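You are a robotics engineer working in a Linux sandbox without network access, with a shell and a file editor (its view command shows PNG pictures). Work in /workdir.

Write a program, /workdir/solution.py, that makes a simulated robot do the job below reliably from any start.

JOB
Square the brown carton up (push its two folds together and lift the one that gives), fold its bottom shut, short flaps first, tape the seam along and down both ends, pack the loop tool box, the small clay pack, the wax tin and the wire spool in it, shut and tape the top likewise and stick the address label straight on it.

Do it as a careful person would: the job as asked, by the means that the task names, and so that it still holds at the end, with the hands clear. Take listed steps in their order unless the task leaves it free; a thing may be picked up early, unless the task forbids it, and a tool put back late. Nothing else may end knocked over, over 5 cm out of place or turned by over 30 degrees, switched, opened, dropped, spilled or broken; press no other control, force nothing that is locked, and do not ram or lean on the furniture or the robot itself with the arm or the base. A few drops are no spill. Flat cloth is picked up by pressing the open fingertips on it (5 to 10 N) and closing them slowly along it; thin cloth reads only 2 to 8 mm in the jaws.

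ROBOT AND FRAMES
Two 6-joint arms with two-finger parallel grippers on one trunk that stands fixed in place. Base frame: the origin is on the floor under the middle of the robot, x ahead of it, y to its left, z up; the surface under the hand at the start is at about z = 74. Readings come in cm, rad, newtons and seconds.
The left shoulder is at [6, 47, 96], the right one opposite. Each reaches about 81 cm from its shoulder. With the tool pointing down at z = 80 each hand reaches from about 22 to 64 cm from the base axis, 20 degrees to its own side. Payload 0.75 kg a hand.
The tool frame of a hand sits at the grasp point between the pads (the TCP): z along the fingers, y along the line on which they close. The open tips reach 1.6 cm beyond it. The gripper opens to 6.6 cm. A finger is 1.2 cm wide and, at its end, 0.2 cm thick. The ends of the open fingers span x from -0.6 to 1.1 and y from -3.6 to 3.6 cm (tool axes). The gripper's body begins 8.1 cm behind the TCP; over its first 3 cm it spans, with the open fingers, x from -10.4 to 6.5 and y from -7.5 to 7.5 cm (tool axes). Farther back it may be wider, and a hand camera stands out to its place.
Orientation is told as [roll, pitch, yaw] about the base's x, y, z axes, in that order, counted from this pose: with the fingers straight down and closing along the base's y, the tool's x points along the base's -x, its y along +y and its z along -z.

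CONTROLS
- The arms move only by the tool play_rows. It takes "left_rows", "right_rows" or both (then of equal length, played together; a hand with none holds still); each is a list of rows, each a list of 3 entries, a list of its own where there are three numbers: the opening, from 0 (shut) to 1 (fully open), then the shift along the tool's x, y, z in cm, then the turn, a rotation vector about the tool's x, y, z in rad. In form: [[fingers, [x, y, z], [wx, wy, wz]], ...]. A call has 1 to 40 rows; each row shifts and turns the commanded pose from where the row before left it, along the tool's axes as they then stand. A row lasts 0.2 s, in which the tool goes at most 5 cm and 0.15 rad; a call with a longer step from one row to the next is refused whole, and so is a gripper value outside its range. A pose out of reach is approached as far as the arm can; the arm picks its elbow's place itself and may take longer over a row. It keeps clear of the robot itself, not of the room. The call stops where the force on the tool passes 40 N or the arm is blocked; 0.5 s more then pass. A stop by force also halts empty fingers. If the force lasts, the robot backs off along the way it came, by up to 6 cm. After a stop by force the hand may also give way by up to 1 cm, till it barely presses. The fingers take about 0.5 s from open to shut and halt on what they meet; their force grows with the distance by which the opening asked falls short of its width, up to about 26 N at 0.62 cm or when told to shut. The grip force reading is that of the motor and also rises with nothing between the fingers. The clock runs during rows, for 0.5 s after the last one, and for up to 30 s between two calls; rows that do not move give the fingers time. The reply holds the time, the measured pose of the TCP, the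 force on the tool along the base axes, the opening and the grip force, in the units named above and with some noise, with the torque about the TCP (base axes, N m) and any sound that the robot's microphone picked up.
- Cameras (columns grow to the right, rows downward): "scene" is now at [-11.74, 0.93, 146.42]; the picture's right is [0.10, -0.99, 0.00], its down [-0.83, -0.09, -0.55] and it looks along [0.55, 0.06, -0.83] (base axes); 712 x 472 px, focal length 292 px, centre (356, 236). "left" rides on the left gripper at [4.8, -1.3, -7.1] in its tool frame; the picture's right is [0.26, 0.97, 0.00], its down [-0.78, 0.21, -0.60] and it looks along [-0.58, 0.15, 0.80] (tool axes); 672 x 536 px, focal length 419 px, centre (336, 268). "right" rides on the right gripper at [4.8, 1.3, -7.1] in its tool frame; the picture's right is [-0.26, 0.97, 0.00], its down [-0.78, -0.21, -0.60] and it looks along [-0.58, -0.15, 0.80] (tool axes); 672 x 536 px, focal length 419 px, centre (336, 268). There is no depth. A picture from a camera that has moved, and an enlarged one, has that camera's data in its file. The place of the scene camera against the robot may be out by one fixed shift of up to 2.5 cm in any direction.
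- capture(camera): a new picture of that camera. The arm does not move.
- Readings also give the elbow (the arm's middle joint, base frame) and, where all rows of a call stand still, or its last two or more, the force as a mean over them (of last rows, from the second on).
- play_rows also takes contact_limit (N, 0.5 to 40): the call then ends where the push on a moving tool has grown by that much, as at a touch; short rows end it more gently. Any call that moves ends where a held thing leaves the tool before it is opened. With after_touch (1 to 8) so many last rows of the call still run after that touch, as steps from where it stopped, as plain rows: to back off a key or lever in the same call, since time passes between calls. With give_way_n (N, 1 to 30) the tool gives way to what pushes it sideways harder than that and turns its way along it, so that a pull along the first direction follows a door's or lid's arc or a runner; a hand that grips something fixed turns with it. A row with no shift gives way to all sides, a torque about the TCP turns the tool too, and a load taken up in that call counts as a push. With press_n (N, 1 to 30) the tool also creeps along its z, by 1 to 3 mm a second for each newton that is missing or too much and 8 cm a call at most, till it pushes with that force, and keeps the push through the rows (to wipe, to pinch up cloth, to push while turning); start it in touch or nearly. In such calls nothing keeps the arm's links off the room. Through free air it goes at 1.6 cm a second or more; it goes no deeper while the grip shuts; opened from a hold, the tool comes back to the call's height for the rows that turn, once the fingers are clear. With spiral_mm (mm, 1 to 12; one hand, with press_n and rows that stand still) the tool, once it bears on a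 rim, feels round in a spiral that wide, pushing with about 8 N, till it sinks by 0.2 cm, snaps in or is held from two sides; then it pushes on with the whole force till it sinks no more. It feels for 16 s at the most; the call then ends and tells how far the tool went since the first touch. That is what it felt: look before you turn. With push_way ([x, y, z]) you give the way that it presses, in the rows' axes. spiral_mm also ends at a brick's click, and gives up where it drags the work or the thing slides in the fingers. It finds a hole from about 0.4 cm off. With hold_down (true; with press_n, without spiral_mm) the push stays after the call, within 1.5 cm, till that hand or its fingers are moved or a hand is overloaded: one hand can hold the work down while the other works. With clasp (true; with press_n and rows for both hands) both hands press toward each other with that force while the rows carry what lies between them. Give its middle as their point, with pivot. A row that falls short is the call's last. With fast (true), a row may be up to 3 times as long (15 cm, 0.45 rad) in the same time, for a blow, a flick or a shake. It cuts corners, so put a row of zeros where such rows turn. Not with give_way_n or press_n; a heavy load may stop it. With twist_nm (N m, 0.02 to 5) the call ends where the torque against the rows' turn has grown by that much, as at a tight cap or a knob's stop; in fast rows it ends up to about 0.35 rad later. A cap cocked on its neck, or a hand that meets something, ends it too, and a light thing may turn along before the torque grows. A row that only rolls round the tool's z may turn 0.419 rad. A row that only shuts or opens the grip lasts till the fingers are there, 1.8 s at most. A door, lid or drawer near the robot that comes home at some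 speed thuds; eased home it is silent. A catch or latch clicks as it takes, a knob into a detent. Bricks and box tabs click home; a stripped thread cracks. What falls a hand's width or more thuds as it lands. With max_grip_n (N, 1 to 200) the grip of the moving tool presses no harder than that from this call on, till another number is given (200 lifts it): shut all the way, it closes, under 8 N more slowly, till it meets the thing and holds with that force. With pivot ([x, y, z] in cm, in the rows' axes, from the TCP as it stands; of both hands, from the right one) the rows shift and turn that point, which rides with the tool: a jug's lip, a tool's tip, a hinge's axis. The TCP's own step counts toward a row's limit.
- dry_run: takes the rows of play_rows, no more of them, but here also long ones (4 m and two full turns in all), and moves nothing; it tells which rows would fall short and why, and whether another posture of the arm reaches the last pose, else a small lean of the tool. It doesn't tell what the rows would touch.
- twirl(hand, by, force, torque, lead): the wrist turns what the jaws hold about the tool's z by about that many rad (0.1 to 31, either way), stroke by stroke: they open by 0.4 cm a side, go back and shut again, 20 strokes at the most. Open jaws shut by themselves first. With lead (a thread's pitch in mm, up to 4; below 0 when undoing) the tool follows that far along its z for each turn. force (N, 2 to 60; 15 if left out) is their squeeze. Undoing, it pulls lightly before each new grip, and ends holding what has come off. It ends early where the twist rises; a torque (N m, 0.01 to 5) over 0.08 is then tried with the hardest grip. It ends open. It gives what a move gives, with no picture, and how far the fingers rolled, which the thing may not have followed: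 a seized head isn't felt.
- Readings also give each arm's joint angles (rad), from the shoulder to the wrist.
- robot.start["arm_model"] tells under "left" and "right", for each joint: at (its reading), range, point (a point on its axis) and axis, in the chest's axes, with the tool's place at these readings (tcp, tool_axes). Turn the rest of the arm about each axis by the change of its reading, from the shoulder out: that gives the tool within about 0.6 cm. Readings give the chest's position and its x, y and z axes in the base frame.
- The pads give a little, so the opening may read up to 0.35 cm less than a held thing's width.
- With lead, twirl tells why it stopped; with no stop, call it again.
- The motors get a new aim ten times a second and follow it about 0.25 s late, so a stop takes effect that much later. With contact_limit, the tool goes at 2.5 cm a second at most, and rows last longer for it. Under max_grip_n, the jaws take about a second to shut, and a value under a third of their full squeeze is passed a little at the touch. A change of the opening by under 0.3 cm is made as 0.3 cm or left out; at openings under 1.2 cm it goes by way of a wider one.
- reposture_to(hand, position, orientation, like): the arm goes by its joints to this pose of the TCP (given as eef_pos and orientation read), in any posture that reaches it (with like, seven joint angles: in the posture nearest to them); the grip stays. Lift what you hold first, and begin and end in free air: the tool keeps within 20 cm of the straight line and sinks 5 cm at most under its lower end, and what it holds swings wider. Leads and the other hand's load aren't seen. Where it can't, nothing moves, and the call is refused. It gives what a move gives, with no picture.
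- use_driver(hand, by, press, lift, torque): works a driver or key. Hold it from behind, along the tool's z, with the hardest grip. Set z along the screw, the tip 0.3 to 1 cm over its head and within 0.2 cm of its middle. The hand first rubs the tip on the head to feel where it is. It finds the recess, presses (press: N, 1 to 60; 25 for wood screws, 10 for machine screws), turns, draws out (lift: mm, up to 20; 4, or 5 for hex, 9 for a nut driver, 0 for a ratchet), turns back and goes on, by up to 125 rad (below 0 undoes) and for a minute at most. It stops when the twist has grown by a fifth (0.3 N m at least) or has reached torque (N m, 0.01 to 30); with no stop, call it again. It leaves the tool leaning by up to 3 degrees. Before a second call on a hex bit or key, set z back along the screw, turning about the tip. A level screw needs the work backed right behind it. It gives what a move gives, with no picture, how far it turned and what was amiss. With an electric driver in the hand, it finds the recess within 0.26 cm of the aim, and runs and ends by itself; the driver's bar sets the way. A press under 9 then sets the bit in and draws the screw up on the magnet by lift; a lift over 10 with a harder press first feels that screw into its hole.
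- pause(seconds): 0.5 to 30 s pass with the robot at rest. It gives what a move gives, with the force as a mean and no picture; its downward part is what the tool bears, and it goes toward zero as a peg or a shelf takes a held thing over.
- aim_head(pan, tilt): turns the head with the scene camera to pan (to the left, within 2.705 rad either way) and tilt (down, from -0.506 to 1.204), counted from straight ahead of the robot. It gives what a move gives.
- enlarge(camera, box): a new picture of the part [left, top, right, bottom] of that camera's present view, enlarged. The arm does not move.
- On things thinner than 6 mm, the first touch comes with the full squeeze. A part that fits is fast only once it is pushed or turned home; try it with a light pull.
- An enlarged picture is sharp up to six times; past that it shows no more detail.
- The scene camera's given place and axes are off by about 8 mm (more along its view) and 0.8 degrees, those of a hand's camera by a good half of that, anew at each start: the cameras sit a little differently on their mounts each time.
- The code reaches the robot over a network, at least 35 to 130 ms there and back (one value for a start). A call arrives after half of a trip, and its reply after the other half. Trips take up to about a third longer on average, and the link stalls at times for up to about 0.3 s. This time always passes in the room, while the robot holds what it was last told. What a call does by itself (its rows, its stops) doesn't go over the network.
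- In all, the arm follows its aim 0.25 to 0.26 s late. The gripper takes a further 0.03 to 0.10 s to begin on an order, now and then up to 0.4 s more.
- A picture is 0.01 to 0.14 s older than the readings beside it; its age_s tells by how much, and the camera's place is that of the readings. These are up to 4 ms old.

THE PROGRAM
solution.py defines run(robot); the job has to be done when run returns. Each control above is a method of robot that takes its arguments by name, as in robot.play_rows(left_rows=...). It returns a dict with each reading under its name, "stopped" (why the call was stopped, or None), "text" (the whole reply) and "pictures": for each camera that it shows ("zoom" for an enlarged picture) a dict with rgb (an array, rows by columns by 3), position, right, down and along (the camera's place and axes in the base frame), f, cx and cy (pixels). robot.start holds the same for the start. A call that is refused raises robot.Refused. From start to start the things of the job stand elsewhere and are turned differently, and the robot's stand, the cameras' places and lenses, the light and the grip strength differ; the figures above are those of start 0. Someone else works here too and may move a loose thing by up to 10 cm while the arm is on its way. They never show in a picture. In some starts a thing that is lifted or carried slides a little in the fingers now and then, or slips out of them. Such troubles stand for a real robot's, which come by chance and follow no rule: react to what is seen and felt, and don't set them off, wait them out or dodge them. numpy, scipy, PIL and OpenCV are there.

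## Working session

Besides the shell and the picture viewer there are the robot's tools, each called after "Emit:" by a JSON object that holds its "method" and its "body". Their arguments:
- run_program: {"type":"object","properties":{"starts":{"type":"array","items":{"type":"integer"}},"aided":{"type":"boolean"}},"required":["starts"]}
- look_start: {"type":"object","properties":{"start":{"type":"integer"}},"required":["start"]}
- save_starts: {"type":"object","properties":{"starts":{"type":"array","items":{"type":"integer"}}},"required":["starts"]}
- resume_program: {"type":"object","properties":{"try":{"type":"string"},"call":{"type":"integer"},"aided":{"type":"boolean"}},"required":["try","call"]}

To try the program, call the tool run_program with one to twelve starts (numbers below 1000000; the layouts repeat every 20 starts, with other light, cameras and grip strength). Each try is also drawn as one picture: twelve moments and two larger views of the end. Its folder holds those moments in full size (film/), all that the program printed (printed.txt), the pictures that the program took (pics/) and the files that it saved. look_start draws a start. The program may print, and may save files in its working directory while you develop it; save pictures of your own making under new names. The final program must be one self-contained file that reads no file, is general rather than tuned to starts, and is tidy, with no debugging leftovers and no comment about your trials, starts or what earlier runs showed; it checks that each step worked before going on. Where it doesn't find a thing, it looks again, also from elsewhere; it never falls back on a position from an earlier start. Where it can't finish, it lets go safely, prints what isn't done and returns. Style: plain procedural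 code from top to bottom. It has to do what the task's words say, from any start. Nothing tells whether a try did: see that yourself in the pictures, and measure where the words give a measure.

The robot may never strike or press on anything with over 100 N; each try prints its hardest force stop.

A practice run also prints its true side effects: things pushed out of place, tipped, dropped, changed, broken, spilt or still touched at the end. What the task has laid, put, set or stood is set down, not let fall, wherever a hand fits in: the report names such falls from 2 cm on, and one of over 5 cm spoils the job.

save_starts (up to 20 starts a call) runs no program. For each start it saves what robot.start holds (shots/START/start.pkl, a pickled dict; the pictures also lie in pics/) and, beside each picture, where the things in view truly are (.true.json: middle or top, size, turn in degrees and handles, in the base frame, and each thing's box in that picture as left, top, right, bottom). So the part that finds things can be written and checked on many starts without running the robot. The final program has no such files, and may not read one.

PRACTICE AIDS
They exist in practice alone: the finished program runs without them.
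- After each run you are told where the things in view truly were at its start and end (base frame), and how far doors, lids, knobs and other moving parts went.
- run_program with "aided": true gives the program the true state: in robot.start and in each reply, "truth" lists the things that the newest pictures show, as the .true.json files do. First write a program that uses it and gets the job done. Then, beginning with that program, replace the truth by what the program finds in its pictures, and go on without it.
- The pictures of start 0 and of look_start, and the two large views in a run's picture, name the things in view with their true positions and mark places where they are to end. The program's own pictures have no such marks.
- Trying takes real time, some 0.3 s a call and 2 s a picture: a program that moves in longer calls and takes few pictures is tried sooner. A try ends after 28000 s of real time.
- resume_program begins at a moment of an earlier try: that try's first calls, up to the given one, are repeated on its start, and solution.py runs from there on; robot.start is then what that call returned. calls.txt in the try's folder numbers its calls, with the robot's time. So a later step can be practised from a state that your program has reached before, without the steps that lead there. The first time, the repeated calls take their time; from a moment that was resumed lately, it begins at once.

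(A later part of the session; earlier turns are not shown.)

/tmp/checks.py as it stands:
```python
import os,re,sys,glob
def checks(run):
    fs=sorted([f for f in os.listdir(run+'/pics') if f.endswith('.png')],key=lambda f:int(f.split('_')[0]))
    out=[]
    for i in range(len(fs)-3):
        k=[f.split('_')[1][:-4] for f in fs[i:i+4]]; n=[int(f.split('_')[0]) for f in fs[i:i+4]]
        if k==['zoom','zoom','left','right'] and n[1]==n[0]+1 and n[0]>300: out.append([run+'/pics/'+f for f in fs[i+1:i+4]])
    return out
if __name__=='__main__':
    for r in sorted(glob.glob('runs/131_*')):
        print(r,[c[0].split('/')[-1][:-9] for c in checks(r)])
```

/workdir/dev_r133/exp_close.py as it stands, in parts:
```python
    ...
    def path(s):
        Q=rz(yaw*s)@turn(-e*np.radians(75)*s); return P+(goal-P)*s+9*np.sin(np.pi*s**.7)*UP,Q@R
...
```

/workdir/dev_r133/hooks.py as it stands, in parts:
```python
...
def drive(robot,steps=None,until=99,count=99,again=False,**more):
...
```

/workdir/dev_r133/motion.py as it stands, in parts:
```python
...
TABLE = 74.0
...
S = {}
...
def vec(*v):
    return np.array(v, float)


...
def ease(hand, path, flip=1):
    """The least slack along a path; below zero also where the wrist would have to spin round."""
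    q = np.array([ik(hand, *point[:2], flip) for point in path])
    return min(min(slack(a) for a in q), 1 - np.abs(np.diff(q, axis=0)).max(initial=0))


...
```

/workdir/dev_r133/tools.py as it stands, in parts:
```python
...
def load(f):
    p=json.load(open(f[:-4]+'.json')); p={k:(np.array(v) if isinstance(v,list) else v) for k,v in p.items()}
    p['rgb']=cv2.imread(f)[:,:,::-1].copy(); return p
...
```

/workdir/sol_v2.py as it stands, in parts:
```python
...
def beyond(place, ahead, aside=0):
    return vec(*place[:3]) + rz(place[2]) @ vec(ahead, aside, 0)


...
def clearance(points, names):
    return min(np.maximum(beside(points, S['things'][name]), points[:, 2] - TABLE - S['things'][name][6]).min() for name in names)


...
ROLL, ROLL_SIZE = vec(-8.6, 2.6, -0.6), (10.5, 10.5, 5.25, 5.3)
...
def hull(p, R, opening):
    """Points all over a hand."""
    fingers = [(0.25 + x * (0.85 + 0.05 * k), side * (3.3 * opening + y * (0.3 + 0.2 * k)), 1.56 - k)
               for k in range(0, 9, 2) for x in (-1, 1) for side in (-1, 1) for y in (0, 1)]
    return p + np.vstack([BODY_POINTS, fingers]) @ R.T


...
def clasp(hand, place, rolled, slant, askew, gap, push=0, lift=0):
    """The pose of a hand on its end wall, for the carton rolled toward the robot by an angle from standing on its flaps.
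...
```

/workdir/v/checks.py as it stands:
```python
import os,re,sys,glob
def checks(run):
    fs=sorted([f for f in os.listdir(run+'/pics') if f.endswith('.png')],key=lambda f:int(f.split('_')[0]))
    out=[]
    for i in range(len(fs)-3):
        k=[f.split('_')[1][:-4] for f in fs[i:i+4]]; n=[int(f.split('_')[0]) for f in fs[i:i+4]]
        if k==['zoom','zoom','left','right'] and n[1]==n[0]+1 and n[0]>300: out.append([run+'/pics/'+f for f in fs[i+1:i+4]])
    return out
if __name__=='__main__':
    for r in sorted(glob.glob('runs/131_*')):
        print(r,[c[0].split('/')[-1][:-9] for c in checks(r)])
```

View /workdir/runs/134_start120/film.png

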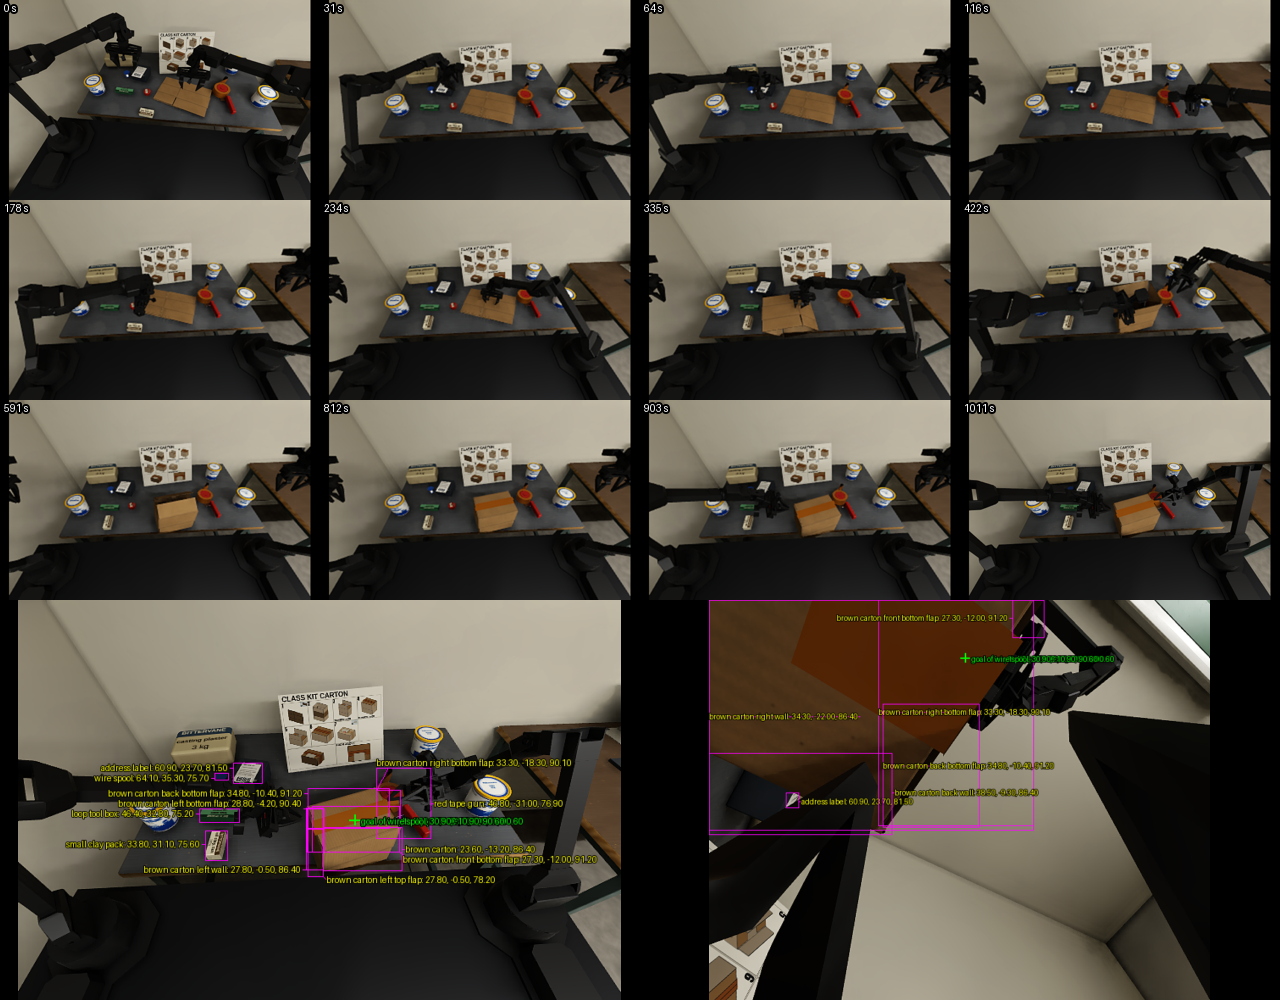

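```bash
cd /workdir; ls runs/134_start120/pics/*.png | sed 's/.*\///; s/.png//' | sort -n | awk -F_ '$1>250' | tr '\n' ' '; P=runs/134_start120/pics; python3 mont.py v/a.png 4 0.42 $(ls $P/*zoom.png | sort -t/ -k4 -n | awk -F/ '{split($4,a,"_"); if (a[1]>280 && a[1]<460) print}' | head -16); sed -n 335,492p dev/job.py
```

```text
252_zoom 274_zoom 290_zoom 293_zoom 296_right 301_zoom 307_zoom 310_right 321_right 332_right 355_right 374_right 382_zoom 383_zoom 386_left 390_right 394_zoom 397_right 401_zoom 405_zoom 435_zoom 438_zoom 452_zoom 456_zoom 471_zoom 474_zoom 490_zoom 493_zoom 509_zoom 512_zoom ROLLER, GUN_LOAD = vec(-18.5, -3.17, -0.7), (3.8, vec(-9.1, 1.4, -2.3))
HANDLE_END, SLANT = vec(-3.2, 0, -1.3), ry(12)
ASIDE = (0, 0.7, -0.7)


def gun_facing(yaw, pitch, lean):
    c, s = cos_sin(lean)
    return rz(yaw) @ ry(pitch) @ axes([1, 0, 0], x=[0, s, c])


def gun_rising(place, slid=0):
    """The way from the gun lying on its side to the gun held upright; the table bears it till it stands on its nose."""
    path = [gun_pose(place)]
    handle, yaw = path[0][0], place[2]
    for turned, pitch, lean, dx, dy in through([(-90, 90, -90, 0, 0), (-63, 50, -75, 4, -1), (-40, 20, -42, 9, -1)], 10):
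        R = gun_facing(yaw + turned, pitch, lean)
        z, p = R[2], handle + rz(yaw - 5) @ vec(dx, dy, 0)
        flat = vec(z[0], z[1], 0) / (np.hypot(z[0], z[1]) + 0.02)
        p[2] = TABLE + 0.2 - min((c - r * flat - 2.7 * np.sign(z[2]) * UP) @ z for c, r in ((ROLLER - 1.5 * UP, 1.9), (ROLL, 5.4)))
        path.append((p, R))
    return [(p + slid * R[:, 0], R @ SLANT) for p, R in path + [(path[-1][0] + vec(-3, 0, 14), gun_facing(-25, 5, -15))]]


def sight_gun(robot):
    """Brings the right hand over the gun, following it if it has been moved."""
    for _ in range(4):
        known, S['right']['grip'] = S['gun'], 0.8
        swing(robot, 'right', placed(vec(-15.9, -2.6, 17.3), known), rz(known[2]) @ DOWN)
        if not find_gun([take(robot, 'right')], known, 12, [(0, 0)], known[2] + np.arange(-36, 37, 12)):
            break
        if np.linalg.norm((S['gun'] - known)[:2]) < 1.5:
            return
    raise Mishap('the tape gun is not where it was')


def look_for_gun(robot):
    """Seeks the gun from the head and, since one view may deceive, from the right hand high above it."""
    park(robot, *HANDS)
    head, S['right']['grip'] = close_up(robot, vec(50, -46, TABLE + 3), 31), 1
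    for x, y, _ in (spot_roll(head, (50, -46), 22), (58, -28, 0), (42, -40, 0), (45, -62, 0)):
        swing(robot, 'right', vec(np.clip(x - 14, 26, 42), y, 112), ry(8) @ DOWN)
        above = take(robot, 'right')
        park(robot, 'right')
        if find_gun([above, head], (x, y), 15):
            return
    raise Mishap('the tape gun was not found')


def lifting_gun(along, facing, lean):
    """The way down to a point of the gun's handle, and from there up till the gun hangs by it."""
    p, R = gun_pose(S['gun'], *S['gun stance'])
    x = np.cross(UP, -R[:, 2] if S['gun stance'][1] == 90 else R[:, 1])
    point, gripping = p + R @ vec(along, 0, -0.5), leaning(x, lean, facing * x)
    point[2] = max(point[2], TABLE + 2.3)
    out = (point - SHOULDER['right'])[:2]
    top = vec(*(SHOULDER['right'][:2] + unit(out) * np.clip(np.linalg.norm(out), 28, 46)), TABLE + 25 + along)
    return [(point + 18 * UP, gripping), (point, gripping), (point + 8 * UP, gripping), (top, axes(-UP, x=facing * x))]


def laying_gun(along, facing, turned):
    """The way on which the hanging gun is lowered onto its plate, and from there clear of it.

    Taken on edge, it is lowered onto its roll and tipped over till it will settle on its plate."""
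    def lowered(raised, rolled, up, back=0):
        p, R = gun_pose(beyond(place, 0, rolled / 12), raised, rolled)
        tool = turn(np.radians(rolled - start) * x) @ leaning(x, raised / 2, facing * x)
        return p + R @ vec(along, 0, -0.5) + up * UP - back * tool[:, 2], tool

    place, start = S['gun home'] + turned * UP, S['gun stance'][1] % 180
    x = -rz(place[2])[:, 0]
    keys = [(80, start, 5), (80, start, 1), *[(raised, start, 0) for raised in (65, 50, 35, 18, 0)]]
    keys += [*[(0, rolled, 0) for rolled in (78, 65, 50, 35)], (0, 35, 1.5, 4)] if start else [(0, 0, 0, 14)]
    return [lowered(*key) for key in keys]


def lay_gun(robot):
    hanging, *down, clear = S['laying']
    shift(robot, 'right', max(0, hanging[0][2] - S['right']['aim'][0][2]) * UP)
    swing(robot, 'right', *hanging)
    DEBUG(robot, 'gunfilm')
    for point in down:
        move(robot, 'right', *point, step=1)
        DEBUG(robot, 'lay', 'right')
    hold('right', None)
    grip(robot, 'right', 0.8, 4)
    move(robot, 'right', *clear, step=1)
    shift(robot, 'right', 8 * UP)


def replace_gun(robot):
    """Lifts the gun by its handle, so that it swings down and hangs, and lays it in its place; or first drags it within reach."""
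    def merit(along, facing, lean, turned):
        lifting, laying = lifting_gun(along, facing, lean), laying_gun(along, facing, turned)
        worst = min(path_merit('right', lifting, 'handle'), path_merit('right', laying, 'roll', 'handle'))
        return worst - 0.01 * abs(lean) - 0.015 * abs(turned) + 0.06 * along

    choices = product((6, 2.5), (1, -1), (-30, -15, 0, 15, 30), (-35, -15, 0, 15, 35))
    along, facing, lean, turned = max(choices, key=lambda choice: merit(*choice))
    DEBUG(robot, 'note', 'replace', along, facing, lean, turned, merit(along, facing, lean, turned))
    if merit(along, facing, lean, turned) < -0.7:
        return drag(robot, 'right', 'roll', (S['gun home'] - S['gun']) * vec(1, 1, 0) + 6 * rz(S['gun'][2])[:, 0])
    (_, (p, R), *up), S['laying'] = lifting_gun(along, facing, lean), laying_gun(along, facing, turned)
    approach(robot, 'right', p + 4 * UP, R, 0.8, 14 * UP)
    move(robot, 'right', p, step=1)
    hold('right', "gun's handle", 1.5)
    grip(robot, 'right', 0, 4)
    DEBUG(robot, 'gripped', 'right')
    for point in up:
        move(robot, 'right', *point, step=1)
    lay_gun(robot)


def tidy_gun(robot):
    """Sets the gun right if it has fallen or lies astray; done when it lies ready to be taken."""
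    look_for_gun(robot)
    off = S['gun'] - S['gun home']
    ready = S['gun stance'] == (0, 0) and np.hypot(*off[:2]) < 4 and abs((off[2] + 180) % 360 - 180) < 20
    if not ready:
        replace_gun(robot)
    return ready


def take_gun(robot):
    sight_gun(robot)
    (p, R), *path, upright = gun_rising(S['gun'])
    approach(robot, 'right', p + 4 * UP, R, 0.8, 8 * UP)
    move(robot, 'right', p, step=1)
    hold('right', 'tape gun', 1.6)
    S.update(slant=ry(8), slid=0)
    grip(robot, 'right', 0, 4)
    if width('right') > 2.9:
        hold('right', None)
        raise Mishap('the tape gun is not held by its handle')
    play(robot, {'right': path})
    S['right'].update(load=GUN_LOAD, contact=S['slant'].T @ ROLLER)
    move(robot, 'right', *upright)


def lift_gun(robot, box):
    """Raises the gun and takes it back over the carton, where the left arm is not in its way."""
    along, _, height = roller_place(box, 0)
    keys = [(SEAM + 4.2, -4, 22), (SEAM + 5.2, 1, 10), (SEAM + 4.2, 7, 0)] if along > SEAM - 3 and height < 0 else [(along, 7.5, 0)]
    for key in (keys + [(0, 8, 0), (-8, 7, -8)]) * int(along > -6):
        move(robot, 'right', *roller_pose(box, *key)[:2], step=1.5)


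def return_gun(robot):
    move(robot, 'right', *gun_rising(S['gun home'], S['slid'])[-1])
    sense_gun(robot, 9)
    *path, _ = gun_rising(S['gun home'], S['slid'])
    move(robot, 'right', *path[-1])
    S['right'].update(load=None, contact=TIP)
    play(robot, {'right': path[::-1]})
    hold('right', None)
    grip(robot, 'right', 0.8, 3)
    shift(robot, 'right', 12 * UP)
```

View /workdir/v/a.png

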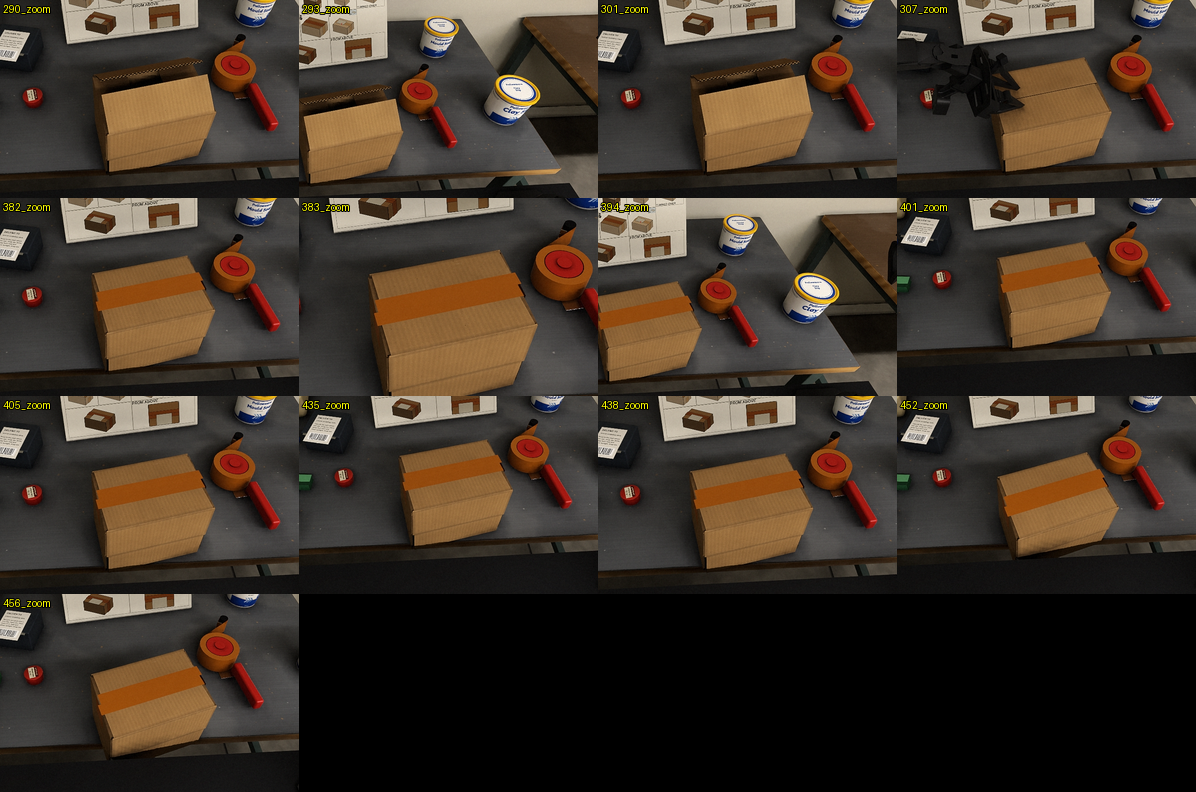

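```bash
cd /workdir; cat > /tmp/ver.py <<'E'
import sys,glob,os,cv2,numpy as np
sys.path.insert(0,'/workdir/v')
from checks import checks
pat,out=sys.argv[1],sys.argv[2]
rows=[]
for r in sorted(glob.glob('/workdir/runs/'+pat)):
    if 'packed, taped' not in open(r+'/printed.txt').read(): continue
    cs=checks(r)
    fs=sorted([f for f in os.listdir(r+'/pics') if f.endswith('.png')],key=lambda f:int(f.split('_')[0]))
    num=lambda p:int(p.split('/')[-1].split('_')[0])
    gaps=[num(b[0])-num(a[0]) for a,b in zip(cs,cs[1:])]
    k=int(np.argmax(gaps))
    lefts=[f for f in fs if f.endswith('left.png') and num(cs[k][2])<int(f.split('_')[0])<num(cs[k+1][0])]
    zs=[f for f in fs if f.endswith('zoom.png')]
    files=cs[k]+[r+'/pics/'+lefts[-1]]+cs[-1]+[r+'/pics/'+zs[-2]]
    ims=[]
    for f in files:
        im=cv2.imread(f); im=cv2.resize(im,(200,150),interpolation=cv2.INTER_AREA)
        g=np.log(0.33)/np.log(max(0.05,im.mean()/255)); im=(255*(im/255)**min(1,g)).astype(np.uint8); ims.append(im)
    cv2.putText(ims[0],r[-3:],(2,14),0,0.5,(0,255,255),1)
    rows.append(np.hstack(ims))
n=int(sys.argv[3]) if len(sys.argv)>3 else 6
for i in range(0,len(rows),n): cv2.imwrite(f'/workdir/v/{out}{i//n}.png',np.vstack(rows[i:i+n]))
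print(len(rows))
E
cp /tmp/ver.py v/; python3 /tmp/ver.py "134_*" ver
```

```text
11
```

View /workdir/v/ver0.png

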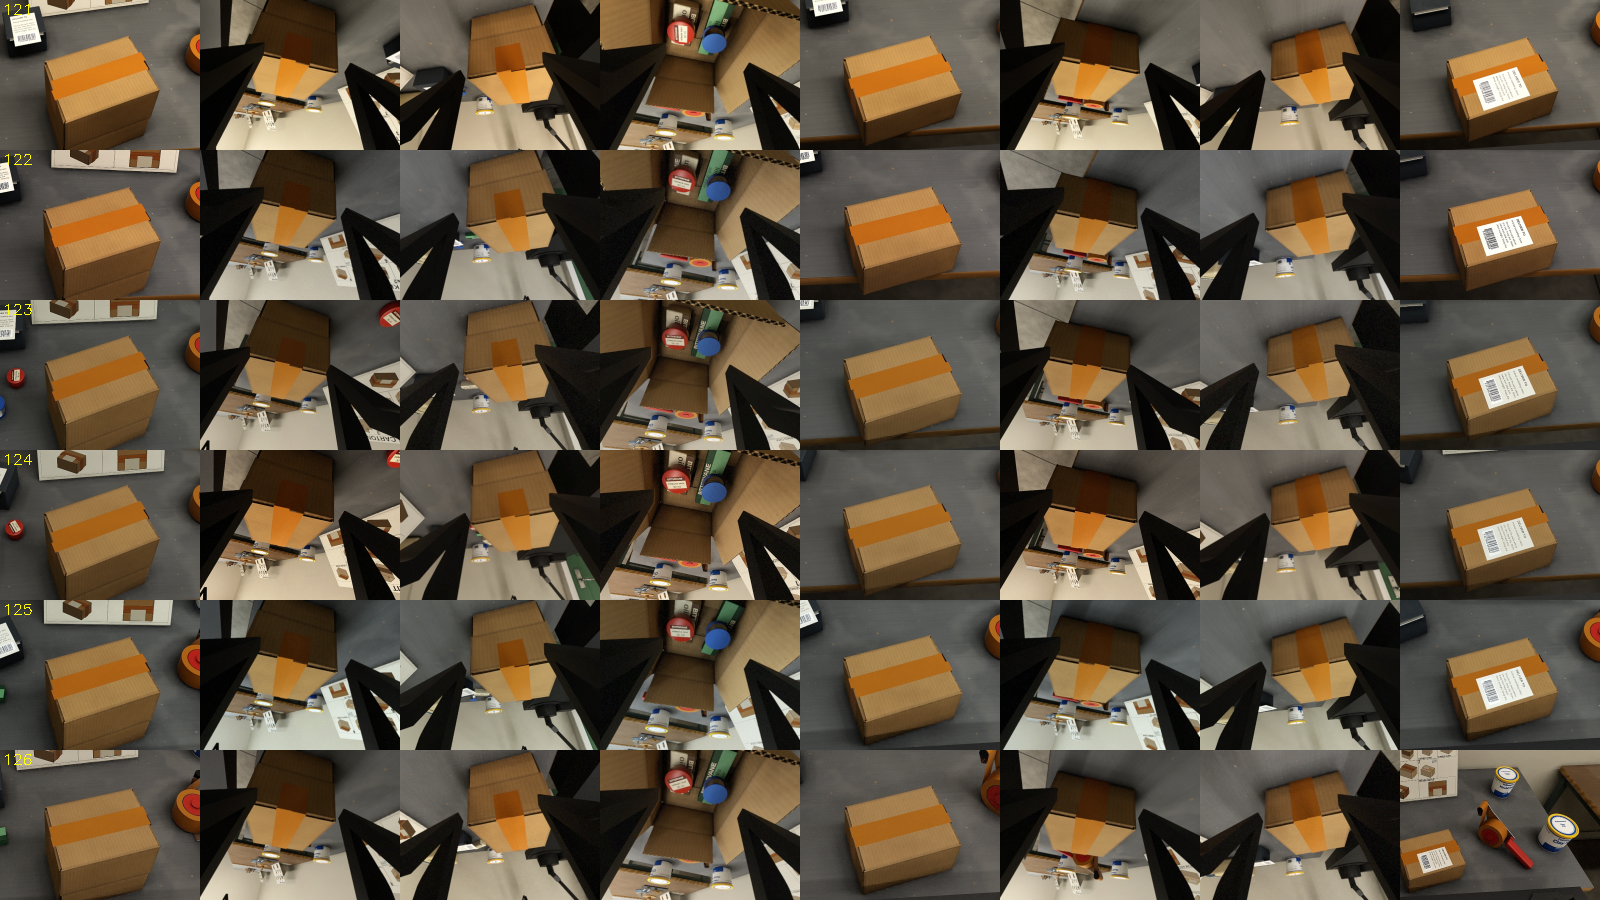

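View /workdir/v/ver1.png

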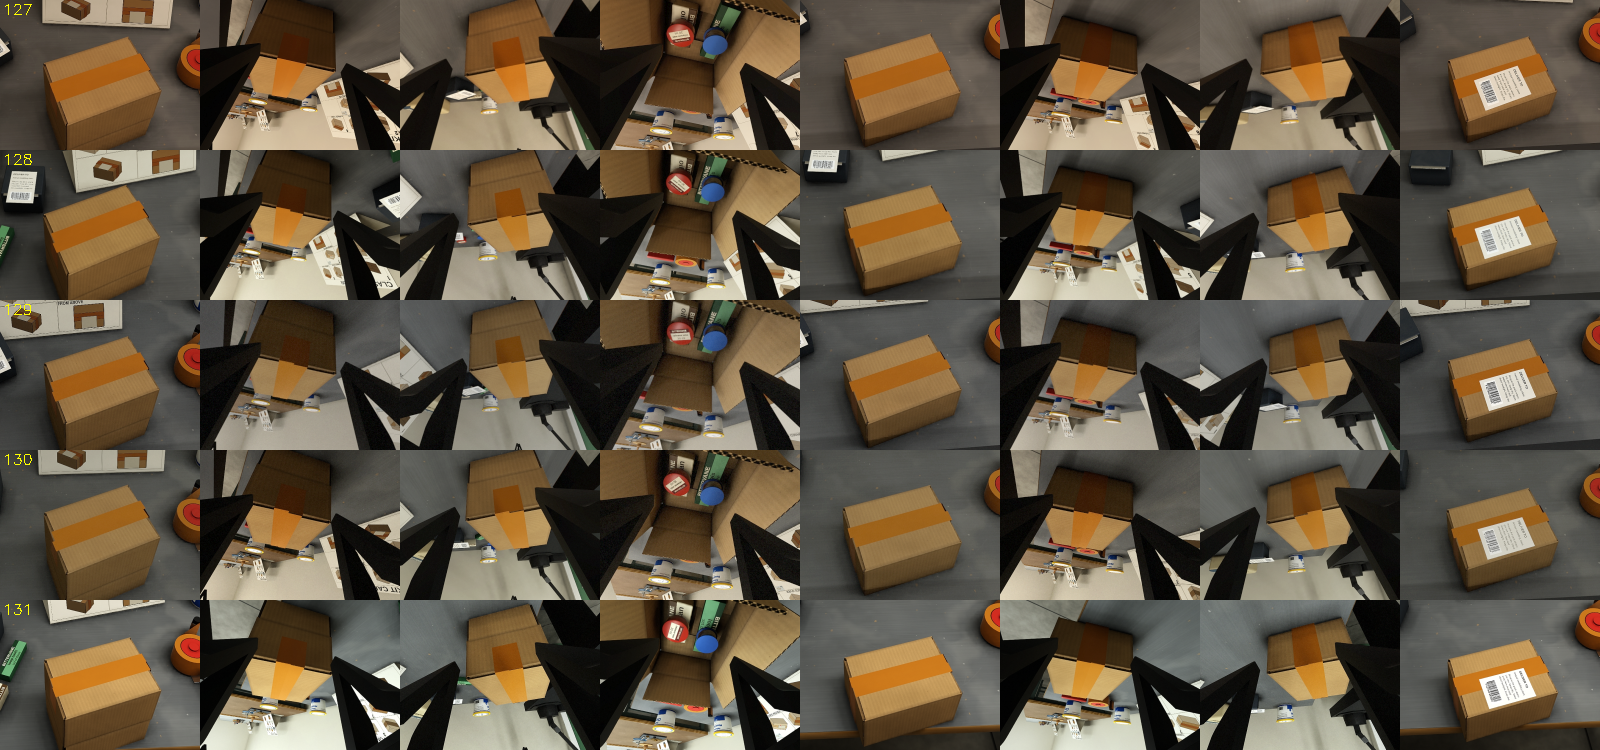

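```bash
cd /workdir; cat > solution.py <<'E'
import sys; sys.path.insert(0,'/workdir/dev')
from hooks import *
def run(robot): drive(robot,until=9)
E
cat > /tmp/cl.py <<'E'
import sys; sys.path.insert(0,'/workdir/dev')
from dbg import *
from back import *
n,state,t,tt=pickle.load(open('/workdir/runs/133_start119/ck_8.pkl','rb')); S.update(state)
print(S['carton'],S['station'],S['gun'],S['gun home'])
for gun in ((52.5,-37,5),(52.5,-35,5),(51,-35,5),(52.5,-33,10)):
    S['things'].update(roll=(*gun,*ROLL_SIZE),handle=(*beyond(gun,-12.55,-2.7),12.5,2,0,4.4))
    for slant in (45,55,65,75,85):
        place=vec(33.5,-10.4,13.5); goal=beyond(place,3)
        cl=[];h=[];P=[]
        for share,gap,lift in ((0,2,0),(0,0,0),(.11,0,1),(.3,0,1),(.5,0,1),(.75,0,1),(1,0,0),(1,2,0)):
            p,R=clasp('right',place+share*(goal-place),90*share,slant,0,gap,0,lift)[:2]; P.append((p,R))
            pts=hull(p,R,1); cl.append(clearance(pts,['roll','handle'])); h.append(pts[:,2].min()-TABLE)
        print(gun,slant,np.round(cl,1),round(min(h),1),round(ease('right',P),2))
E
python3 /tmp/cl.py; grep -n "def ease" -A12 dev/motion.py
```

```text
[ 34.06 -10.65  12.94   0.38  90.    90.    90.    90.  ] [ 33.5 -10.4  13.5] [ 47.12 -41.75   5.25] [ 46.75 -42.     4.5 ]
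(52.5, -37, 5) 45 [-0.6  0.3  2.2  6.1  5.5  4.6  3.1  2.6] 3.7 0.38
(52.5, -37, 5) 55 [-0.5 -0.4  3.3  5.8  5.1  4.7  3.6  2.3] 4.4 0.37
(52.5, -37, 5) 65 [0.7 0.7 4.8 4.6 5.2 5.2 3.4 2.6] 4.5 0.37
(52.5, -37, 5) 75 [2.2 2.2 4.7 4.9 5.8 4.7 3.4 2.4] 4.5 0.37
(52.5, -37, 5) 85 [3.2 3.9 3.8 4.9 5.3 5.7 3.7 3.1] 4.7 0.37
(52.5, -35, 5) 45 [-0.5 -0.2  2.1  4.6  4.9  4.3  2.6  1.5] 3.7 0.38
(52.5, -35, 5) 55 [-0.5 -0.4  3.3  4.7  5.1  4.5  2.7  1.4] 4.4 0.37
(52.5, -35, 5) 65 [0.7 0.7 4.1 4.2 5.2 4.5 2.9 1.4] 4.5 0.37
(52.5, -35, 5) 75 [2.1 2.2 4.2 4.7 5.2 4.6 2.5 1.5] 4.5 0.37
(52.5, -35, 5) 85 [2.2 3.7 2.9 4.9 5.3 5.3 3.1 1.4] 4.7 0.37
(51, -35, 5) 45 [-1.4 -1.3  2.1  4.6  4.5  3.6  1.9  1. ] 3.7 0.38
(51, -35, 5) 55 [-0.5 -0.5  3.3  3.8  4.7  4.3  2.1  1.4] 4.4 0.37
(51, -35, 5) 65 [0.7 0.7 4.1 4.2 5.1 3.8 1.6 1.2] 4.5 0.37
(51, -35, 5) 75 [1.9 2.2 2.7 4.3 4.7 4.5 2.3 1.4] 4.5 0.37
(51, -35, 5) 85 [1.6 2.2 2.5 4.1 5.2 5.3 2.9 1.4] 4.7 0.37
(52.5, -33, 10) 45 [-0.1 -0.   2.1  4.6  4.7  3.6  2.5  0.8] 3.7 0.38
(52.5, -33, 10) 55 [-0.5 -0.5  3.3  4.7  5.1  4.   2.2  0.9] 4.4 0.37
(52.5, -33, 10) 65 [0.7 0.7 3.4 4.2 5.2 4.3 2.6 0.9] 4.5 0.37
(52.5, -33, 10) 75 [1.4 2.2 3.4 4.5 5.  4.6 2.4 0.9] 4.5 0.37
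(52.5, -33, 10) 85 [1.4 3.3 2.5 4.9 5.2 5.1 2.6 1. ] 4.7 0.37
123:def ease(hand, path, flip=1):
124-    """The least slack along a path; below zero also where the wrist would have to spin round."""
125-    q = np.array([ik(hand, *point[:2], flip) for point in path])
126-    return min(min(slack(a) for a in q), 1 - np.abs(np.diff(q, axis=0)).max(initial=0))
127-
128-
129-def leverage(hand, q, point):
130-    """Rows: the torque in N m at each joint for 1 N at the point."""
131-    hinges, elbow, wrist, _ = links(hand, q)
132-    roots = np.array([SHOULDER[hand], SHOULDER[hand], elbow, elbow, wrist, wrist])
133-    return np.cross(hinges, point - roots) / 100
134-
135-
```

Emit:
{"method": "run_program", "body": {"starts": [120,140,160,180], "aided": true}}

```text
start 120: the program ran to its end; ended at 979 s after 513 calls; force stops 0; side effects: kit carton is still touched; picture: runs/135_start120/film.png
truly, at the start (base frame, cm): brown carton middle [50.0, -3.0, 74.2], turned -110.0 degrees; loop tool box middle [46.4, 32.8, 75.2], turned 85.0 degrees; brown carton inside top [46.0, -1.6, 81.8], turned -110.0 degrees; small clay pack middle [29.3, 13.8, 75.6], turned 82.0 degrees; wax tin middle [46.7, 15.9, 75.3], turned -165.0 degrees; wire spool middle [64.1, 35.3, 75.7], turned 173.0 degrees; address label middle [60.9, 23.7, 81.5], turned -104.0 degrees; brown carton back bottom flap middle [36.8, -14.3, 75.1], turned to 0.0 degrees (shut 90.0, open 0.0); brown carton back wall middle [45.0, -17.2, 75.1], turned to 178.0 degrees (shut 90.0, open 0.0); brown carton front bottom flap middle [41.8, -0.2, 74.2], turned to 0.0 degrees (shut 90.0, open 0.0); brown carton left bottom flap middle [43.4, 3.0, 74.8], turned to 0.0 degrees (shut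 90.0, open 0.0); brown carton left wall middle [51.1, 0.3, 74.8], turned to 2.0 degrees (shut 90.0, open 0.0); brown carton back top flap middle [53.1, -20.1, 75.1], turned to 0.0 degrees (shut 90.0, open 0.0); brown carton front top flap middle [58.1, -5.9, 74.2], turned to 0.0 degrees (shut 90.0, open 0.0); brown carton left top flap middle [58.9, -2.5, 74.8], turned to 0.0 degrees (shut 90.0, open 0.0); red tape gun middle [48.4, -38.3, 76.9], turned 5.0 degrees
truly, at the end (base frame, cm): brown carton middle [22.5, -12.6, 81.2], turned -79.0 degrees; loop tool box middle [46.4, 32.8, 75.2], turned 85.0 degrees; brown carton inside top [23.7, -12.3, 89.9], turned -79.0 degrees; small clay pack middle [34.0, 31.1, 75.6], turned 179.0 degrees; wax tin middle [47.2, 17.0, 75.3], turned -168.0 degrees; wire spool middle [64.1, 35.3, 75.7], turned 173.0 degrees; address label middle [60.9, 23.7, 81.5], turned -104.0 degrees; lid middle [46.0, 52.5, 84.6], turned -90.0 degrees; lid middle [46.0, -62.0, 84.6], turned -90.0 degrees; shellac tub middle [46.0, 52.5, 79.4], turned -90.0 degrees; clay slip tub middle [46.0, -62.0, 79.4], turned -90.0 degrees; brown carton right wall middle [29.2, -22.7, 87.4], turned to 89.8 degrees (shut 90.0, open 0.0); brown carton right bottom flap middle [25.5, -19.6, 89.6], turned to 101.6 degrees (shut 90.0, open 0.0)
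truly, parts that move: brown carton back bottom flap turns from 90 (shut) to 0 (open) degrees: 0 at the start, -25.2 to 91 on the way, 90.5 at the end; brown carton back wall turns from 90 (shut) to 0 (open) degrees: 178 at the start, 45 to 178 on the way, 90.2 at the end; brown carton front bottom flap turns from 90 (shut) to 0 (open) degrees: 0 at the start, -23.7 to 90.9 on the way, 90.5 at the end; brown carton left bottom flap turns from 90 (shut) to 0 (open) degrees: 0 at the start, 0 to 157.3 on the way, 93.2 at the end; brown carton left wall turns from 90 (shut) to 0 (open) degrees: 2 at the start, 2 to 135 on the way, 89.8 at the end; brown carton back top flap turns from 90 (shut) to 0 (open) degrees: 0 at the start, -0.5 to 0.8 on the way, 0.1 at the end; brown carton front top flap turns from 90 (shut) to 0 (open) degrees: 0 at the start, 0 to 2.5 on the way, 2.5 at the end; brown carton left top flap turns from 90 (shut) to 0 (open) degrees: 0 at the start, 0 to 0 on the way, 0 at the end
While trying to turn it over: the carton was not found
While trying to turn it over: the carton was not found
While trying to turn it over: the carton was not found
While trying to turn it over: the carton was not found
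While trying to turn it over: the carton was not found
FAILED turn it over

start 140: the program ran to its end; ended at 873 s after 419 calls; force stops 0; side effects: none; picture: runs/135_start140/film.png
truly, at the start (base frame, cm): loop tool box middle [46.4, 32.8, 75.2], turned 85.0 degrees; brown carton inside top [46.0, -1.6, 81.8], turned -110.0 degrees; small clay pack middle [29.3, 13.8, 75.6], turned 82.0 degrees; wax tin middle [46.7, 15.9, 75.3], turned -165.0 degrees; wire spool middle [64.1, 35.3, 75.7], turned 173.0 degrees; address label middle [60.9, 23.7, 81.5], turned -104.0 degrees; brown carton back bottom flap middle [36.8, -14.3, 75.1], turned to 0.0 degrees (shut 90.0, open 0.0); brown carton back wall middle [45.0, -17.2, 75.1], turned to 178.0 degrees (shut 90.0, open 0.0); brown carton front bottom flap middle [41.8, -0.2, 74.2], turned to 0.0 degrees (shut 90.0, open 0.0); brown carton left bottom flap middle [43.4, 3.0, 74.8], turned to 0.0 degrees (shut 90.0, open 0.0); brown carton left wall middle [51.1, 0.3, 74.8], turned to 2.0 degrees (shut 90.0, open 0.0); brown carton back top flap middle [53.1, -20.1, 75.1], turned to 0.0 degrees (shut 90.0, open 0.0); lid middle [46.0, 52.5, 84.6], turned -90.0 degrees; brown carton front top flap middle [58.1, -5.9, 74.2], turned to 0.0 degrees (shut 90.0, open 0.0); brown carton left top flap middle [58.9, -2.5, 74.8], turned to 0.0 degrees (shut 90.0, open 0.0); label feeder middle [63.5, 23.1, 77.7], turned -104.0 degrees
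truly, at the end (base frame, cm): brown carton middle [41.6, -8.3, 79.0], turned -77.0 degrees; loop tool box middle [46.4, 32.8, 75.2], turned 85.0 degrees; small clay pack middle [33.9, 31.0, 75.6], turned -180.0 degrees; wax tin middle [47.0, 16.3, 75.3], turned -169.0 degrees; wire spool middle [64.1, 35.3, 75.7], turned 173.0 degrees; address label middle [60.9, 23.7, 81.5], turned -104.0 degrees; lid middle [46.0, 52.5, 84.6], turned -90.0 degrees; lid middle [46.0, -62.0, 84.6], turned -90.0 degrees; shellac tub middle [46.0, 52.5, 79.4], turned -90.0 degrees; clay slip tub middle [46.0, -62.0, 79.4], turned -90.0 degrees; brown carton right top flap middle [36.7, -21.2, 87.2], turned to 0.7 degrees (shut 90.0, open 0.0)
truly, parts that move: brown carton back bottom flap turns from 90 (shut) to 0 (open) degrees: 0 at the start, -25 to 90.7 on the way, 90.6 at the end; brown carton back wall turns from 90 (shut) to 0 (open) degrees: 178 at the start, 45 to 178 on the way, 92.6 at the end; brown carton front bottom flap turns from 90 (shut) to 0 (open) degrees: 0 at the start, -25.5 to 90.5 on the way, 90.4 at the end; brown carton left bottom flap turns from 90 (shut) to 0 (open) degrees: 0 at the start, 0 to 161.6 on the way, 96.4 at the end; brown carton left wall turns from 90 (shut) to 0 (open) degrees: 2 at the start, 2 to 135 on the way, 87.4 at the end; brown carton back top flap turns from 90 (shut) to 0 (open) degrees: 0 at the start, -1 to 2.3 on the way, 0 at the end; brown carton front top flap turns from 90 (shut) to 0 (open) degrees: 0 at the start, -0.2 to 1.3 on the way, 1.2 at the end; brown carton left top flap turns from 90 (shut) to 0 (open) degrees: 0 at the start, 0 to 1.5 on the way, 1.5 at the end

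start 160: the program ran to its end; ended at 886 s after 423 calls; force stops 0; side effects: none; picture: runs/135_start160/film.png
truly, at the start (base frame, cm): brown carton middle [50.0, -3.0, 74.2], turned -110.0 degrees; loop tool box middle [46.4, 32.8, 75.2], turned 85.0 degrees; brown carton inside top [46.0, -1.6, 81.8], turned -110.0 degrees; small clay pack middle [29.3, 13.8, 75.6], turned 82.0 degrees; wax tin middle [46.7, 15.9, 75.3], turned -165.0 degrees; wire spool middle [64.1, 35.3, 75.7], turned 173.0 degrees; address label middle [60.9, 23.7, 81.5], turned -104.0 degrees; lid middle [46.0, 52.5, 84.6], turned -90.0 degrees; brown carton back bottom flap middle [36.8, -14.3, 75.1], turned to 0.0 degrees (shut 90.0, open 0.0); brown carton front bottom flap middle [41.8, -0.2, 74.2], turned to 0.0 degrees (shut 90.0, open 0.0); brown carton left bottom flap middle [43.4, 3.0, 74.8], turned to 0.0 degrees (shut 90.0, open 0.0); shellac tub middle [46.0, 52.5, 79.4], turned -90.0 degrees; brown carton back wall middle [45.0, -17.2, 75.1], turned to 178.0 degrees (shut 90.0, open 0.0); label feeder middle [63.5, 23.1, 77.7], turned -104.0 degrees; brown carton left wall middle [51.1, 0.3, 74.8], turned to 2.0 degrees (shut 90.0, open 0.0); brown carton back top flap middle [53.1, -20.1, 75.1], turned to 0.0 degrees (shut 90.0, open 0.0)
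truly, at the end (base frame, cm): brown carton middle [41.8, -8.2, 79.0], turned -77.0 degrees; loop tool box middle [46.4, 32.8, 75.2], turned 85.0 degrees; small clay pack middle [33.7, 29.3, 75.6], turned 180.0 degrees; wax tin middle [47.3, 16.8, 75.3], turned -168.0 degrees; wire spool middle [64.1, 35.3, 75.7], turned 173.0 degrees; address label middle [60.9, 23.7, 81.5], turned -104.0 degrees; lid middle [46.0, 52.5, 84.6], turned -90.0 degrees; lid middle [46.0, -62.0, 84.6], turned -90.0 degrees; shellac tub middle [46.0, 52.5, 79.4], turned -90.0 degrees; clay slip tub middle [46.0, -62.0, 79.4], turned -90.0 degrees; brown carton right top flap middle [37.0, -21.1, 87.2], turned to 0.1 degrees (shut 90.0, open 0.0)
truly, parts that move: brown carton back bottom flap turns from 90 (shut) to 0 (open) degrees: 0 at the start, -24.9 to 90.4 on the way, 90.4 at the end; brown carton front bottom flap turns from 90 (shut) to 0 (open) degrees: 0 at the start, -25.4 to 90.4 on the way, 90.2 at the end; brown carton left bottom flap turns from 90 (shut) to 0 (open) degrees: 0 at the start, 0 to 154.9 on the way, 90.8 at the end; brown carton back wall turns from 90 (shut) to 0 (open) degrees: 178 at the start, 45 to 178 on the way, 92.6 at the end; brown carton left wall turns from 90 (shut) to 0 (open) degrees: 2 at the start, 2 to 135 on the way, 87.4 at the end; brown carton back top flap turns from 90 (shut) to 0 (open) degrees: 0 at the start, -1 to 0.8 on the way, -0.4 at the end; brown carton front top flap turns from 90 (shut) to 0 (open) degrees: 0 at the start, 0 to 2.3 on the way, 1.3 at the end; brown carton left top flap turns from 90 (shut) to 0 (open) degrees: 0 at the start, 0 to 0.1 on the way, 0.1 at the end

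start 180: the program ran to its end; ended at 933 s after 443 calls; force stops 1, the hardest at 40 N; side effects: none; picture: runs/135_start180/film.png
truly, at the start (base frame, cm): loop tool box middle [46.4, 32.8, 75.2], turned 85.0 degrees; brown carton inside top [46.0, -1.6, 81.8], turned -109.0 degrees; small clay pack middle [29.3, 13.8, 75.6], turned 82.0 degrees; wax tin middle [46.7, 16.0, 75.3], turned -165.0 degrees; wire spool middle [64.1, 35.3, 75.7], turned 173.0 degrees; address label middle [60.9, 23.7, 81.5], turned -104.0 degrees; brown carton back bottom flap middle [36.8, -14.3, 75.1], turned to 0.0 degrees (shut 90.0, open 0.0); brown carton front bottom flap middle [41.8, -0.1, 74.2], turned to 0.0 degrees (shut 90.0, open 0.0); brown carton left bottom flap middle [43.4, 3.0, 74.8], turned to 0.0 degrees (shut 90.0, open 0.0); brown carton back wall middle [45.0, -17.2, 75.1], turned to 178.0 degrees (shut 90.0, open 0.0); brown carton left wall middle [51.1, 0.3, 74.8], turned to 2.0 degrees (shut 90.0, open 0.0); brown carton back top flap middle [53.1, -20.0, 75.1], turned to 0.0 degrees (shut 90.0, open 0.0); brown carton front top flap middle [58.1, -5.9, 74.2], turned to 0.0 degrees (shut 90.0, open 0.0); brown carton left top flap middle [58.9, -2.5, 74.8], turned to 0.0 degrees (shut 90.0, open 0.0); lid middle [46.0, 52.5, 84.6], turned -90.0 degrees; label feeder middle [63.4, 23.1, 77.7], turned -104.0 degrees
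truly, at the end (base frame, cm): brown carton middle [41.3, -8.9, 79.0], turned -77.0 degrees; loop tool box middle [46.4, 32.8, 75.2], turned 85.0 degrees; small clay pack middle [33.8, 31.1, 75.6], turned -180.0 degrees; wax tin middle [46.7, 16.0, 75.3], turned -165.0 degrees; wire spool middle [64.1, 35.3, 75.7], turned 173.0 degrees; address label middle [60.9, 23.7, 81.5], turned -104.0 degrees; lid middle [46.0, 52.5, 84.6], turned -90.0 degrees; lid middle [46.0, -62.0, 84.6], turned -90.0 degrees; shellac tub middle [46.0, 52.5, 79.4], turned -90.0 degrees; clay slip tub middle [46.0, -62.0, 79.4], turned -90.0 degrees; brown carton right top flap middle [36.4, -21.7, 87.2], turned to 1.4 degrees (shut 90.0, open 0.0)
truly, parts that move: brown carton back bottom flap turns from 90 (shut) to 0 (open) degrees: 0 at the start, -25.1 to 90.6 on the way, 90.5 at the end; brown carton front bottom flap turns from 90 (shut) to 0 (open) degrees: 0 at the start, -24.2 to 90.5 on the way, 90.3 at the end; brown carton left bottom flap turns from 90 (shut) to 0 (open) degrees: 0 at the start, -0.7 to 158 on the way, 91.9 at the end; brown carton back wall turns from 90 (shut) to 0 (open) degrees: 178 at the start, 45 to 178 on the way, 91.5 at the end; brown carton left wall turns from 90 (shut) to 0 (open) degrees: 2 at the start, 2 to 135 on the way, 88.5 at the end; brown carton back top flap turns from 90 (shut) to 0 (open) degrees: 0 at the start, -1.1 to 1 on the way, -0 at the end; brown carton front top flap turns from 90 (shut) to 0 (open) degrees: 0 at the start, -0.4 to 2.9 on the way, 1.3 at the end; brown carton left top flap turns from 90 (shut) to 0 (open) degrees: 0 at the start, 0 to 0.2 on the way, 0.2 at the end
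While trying to square the carton up: stopped in row 17 (right hand): the force on the tool passed its limit at 40 N (the readings are from after the stop); the commanded pose is now the measured one
```

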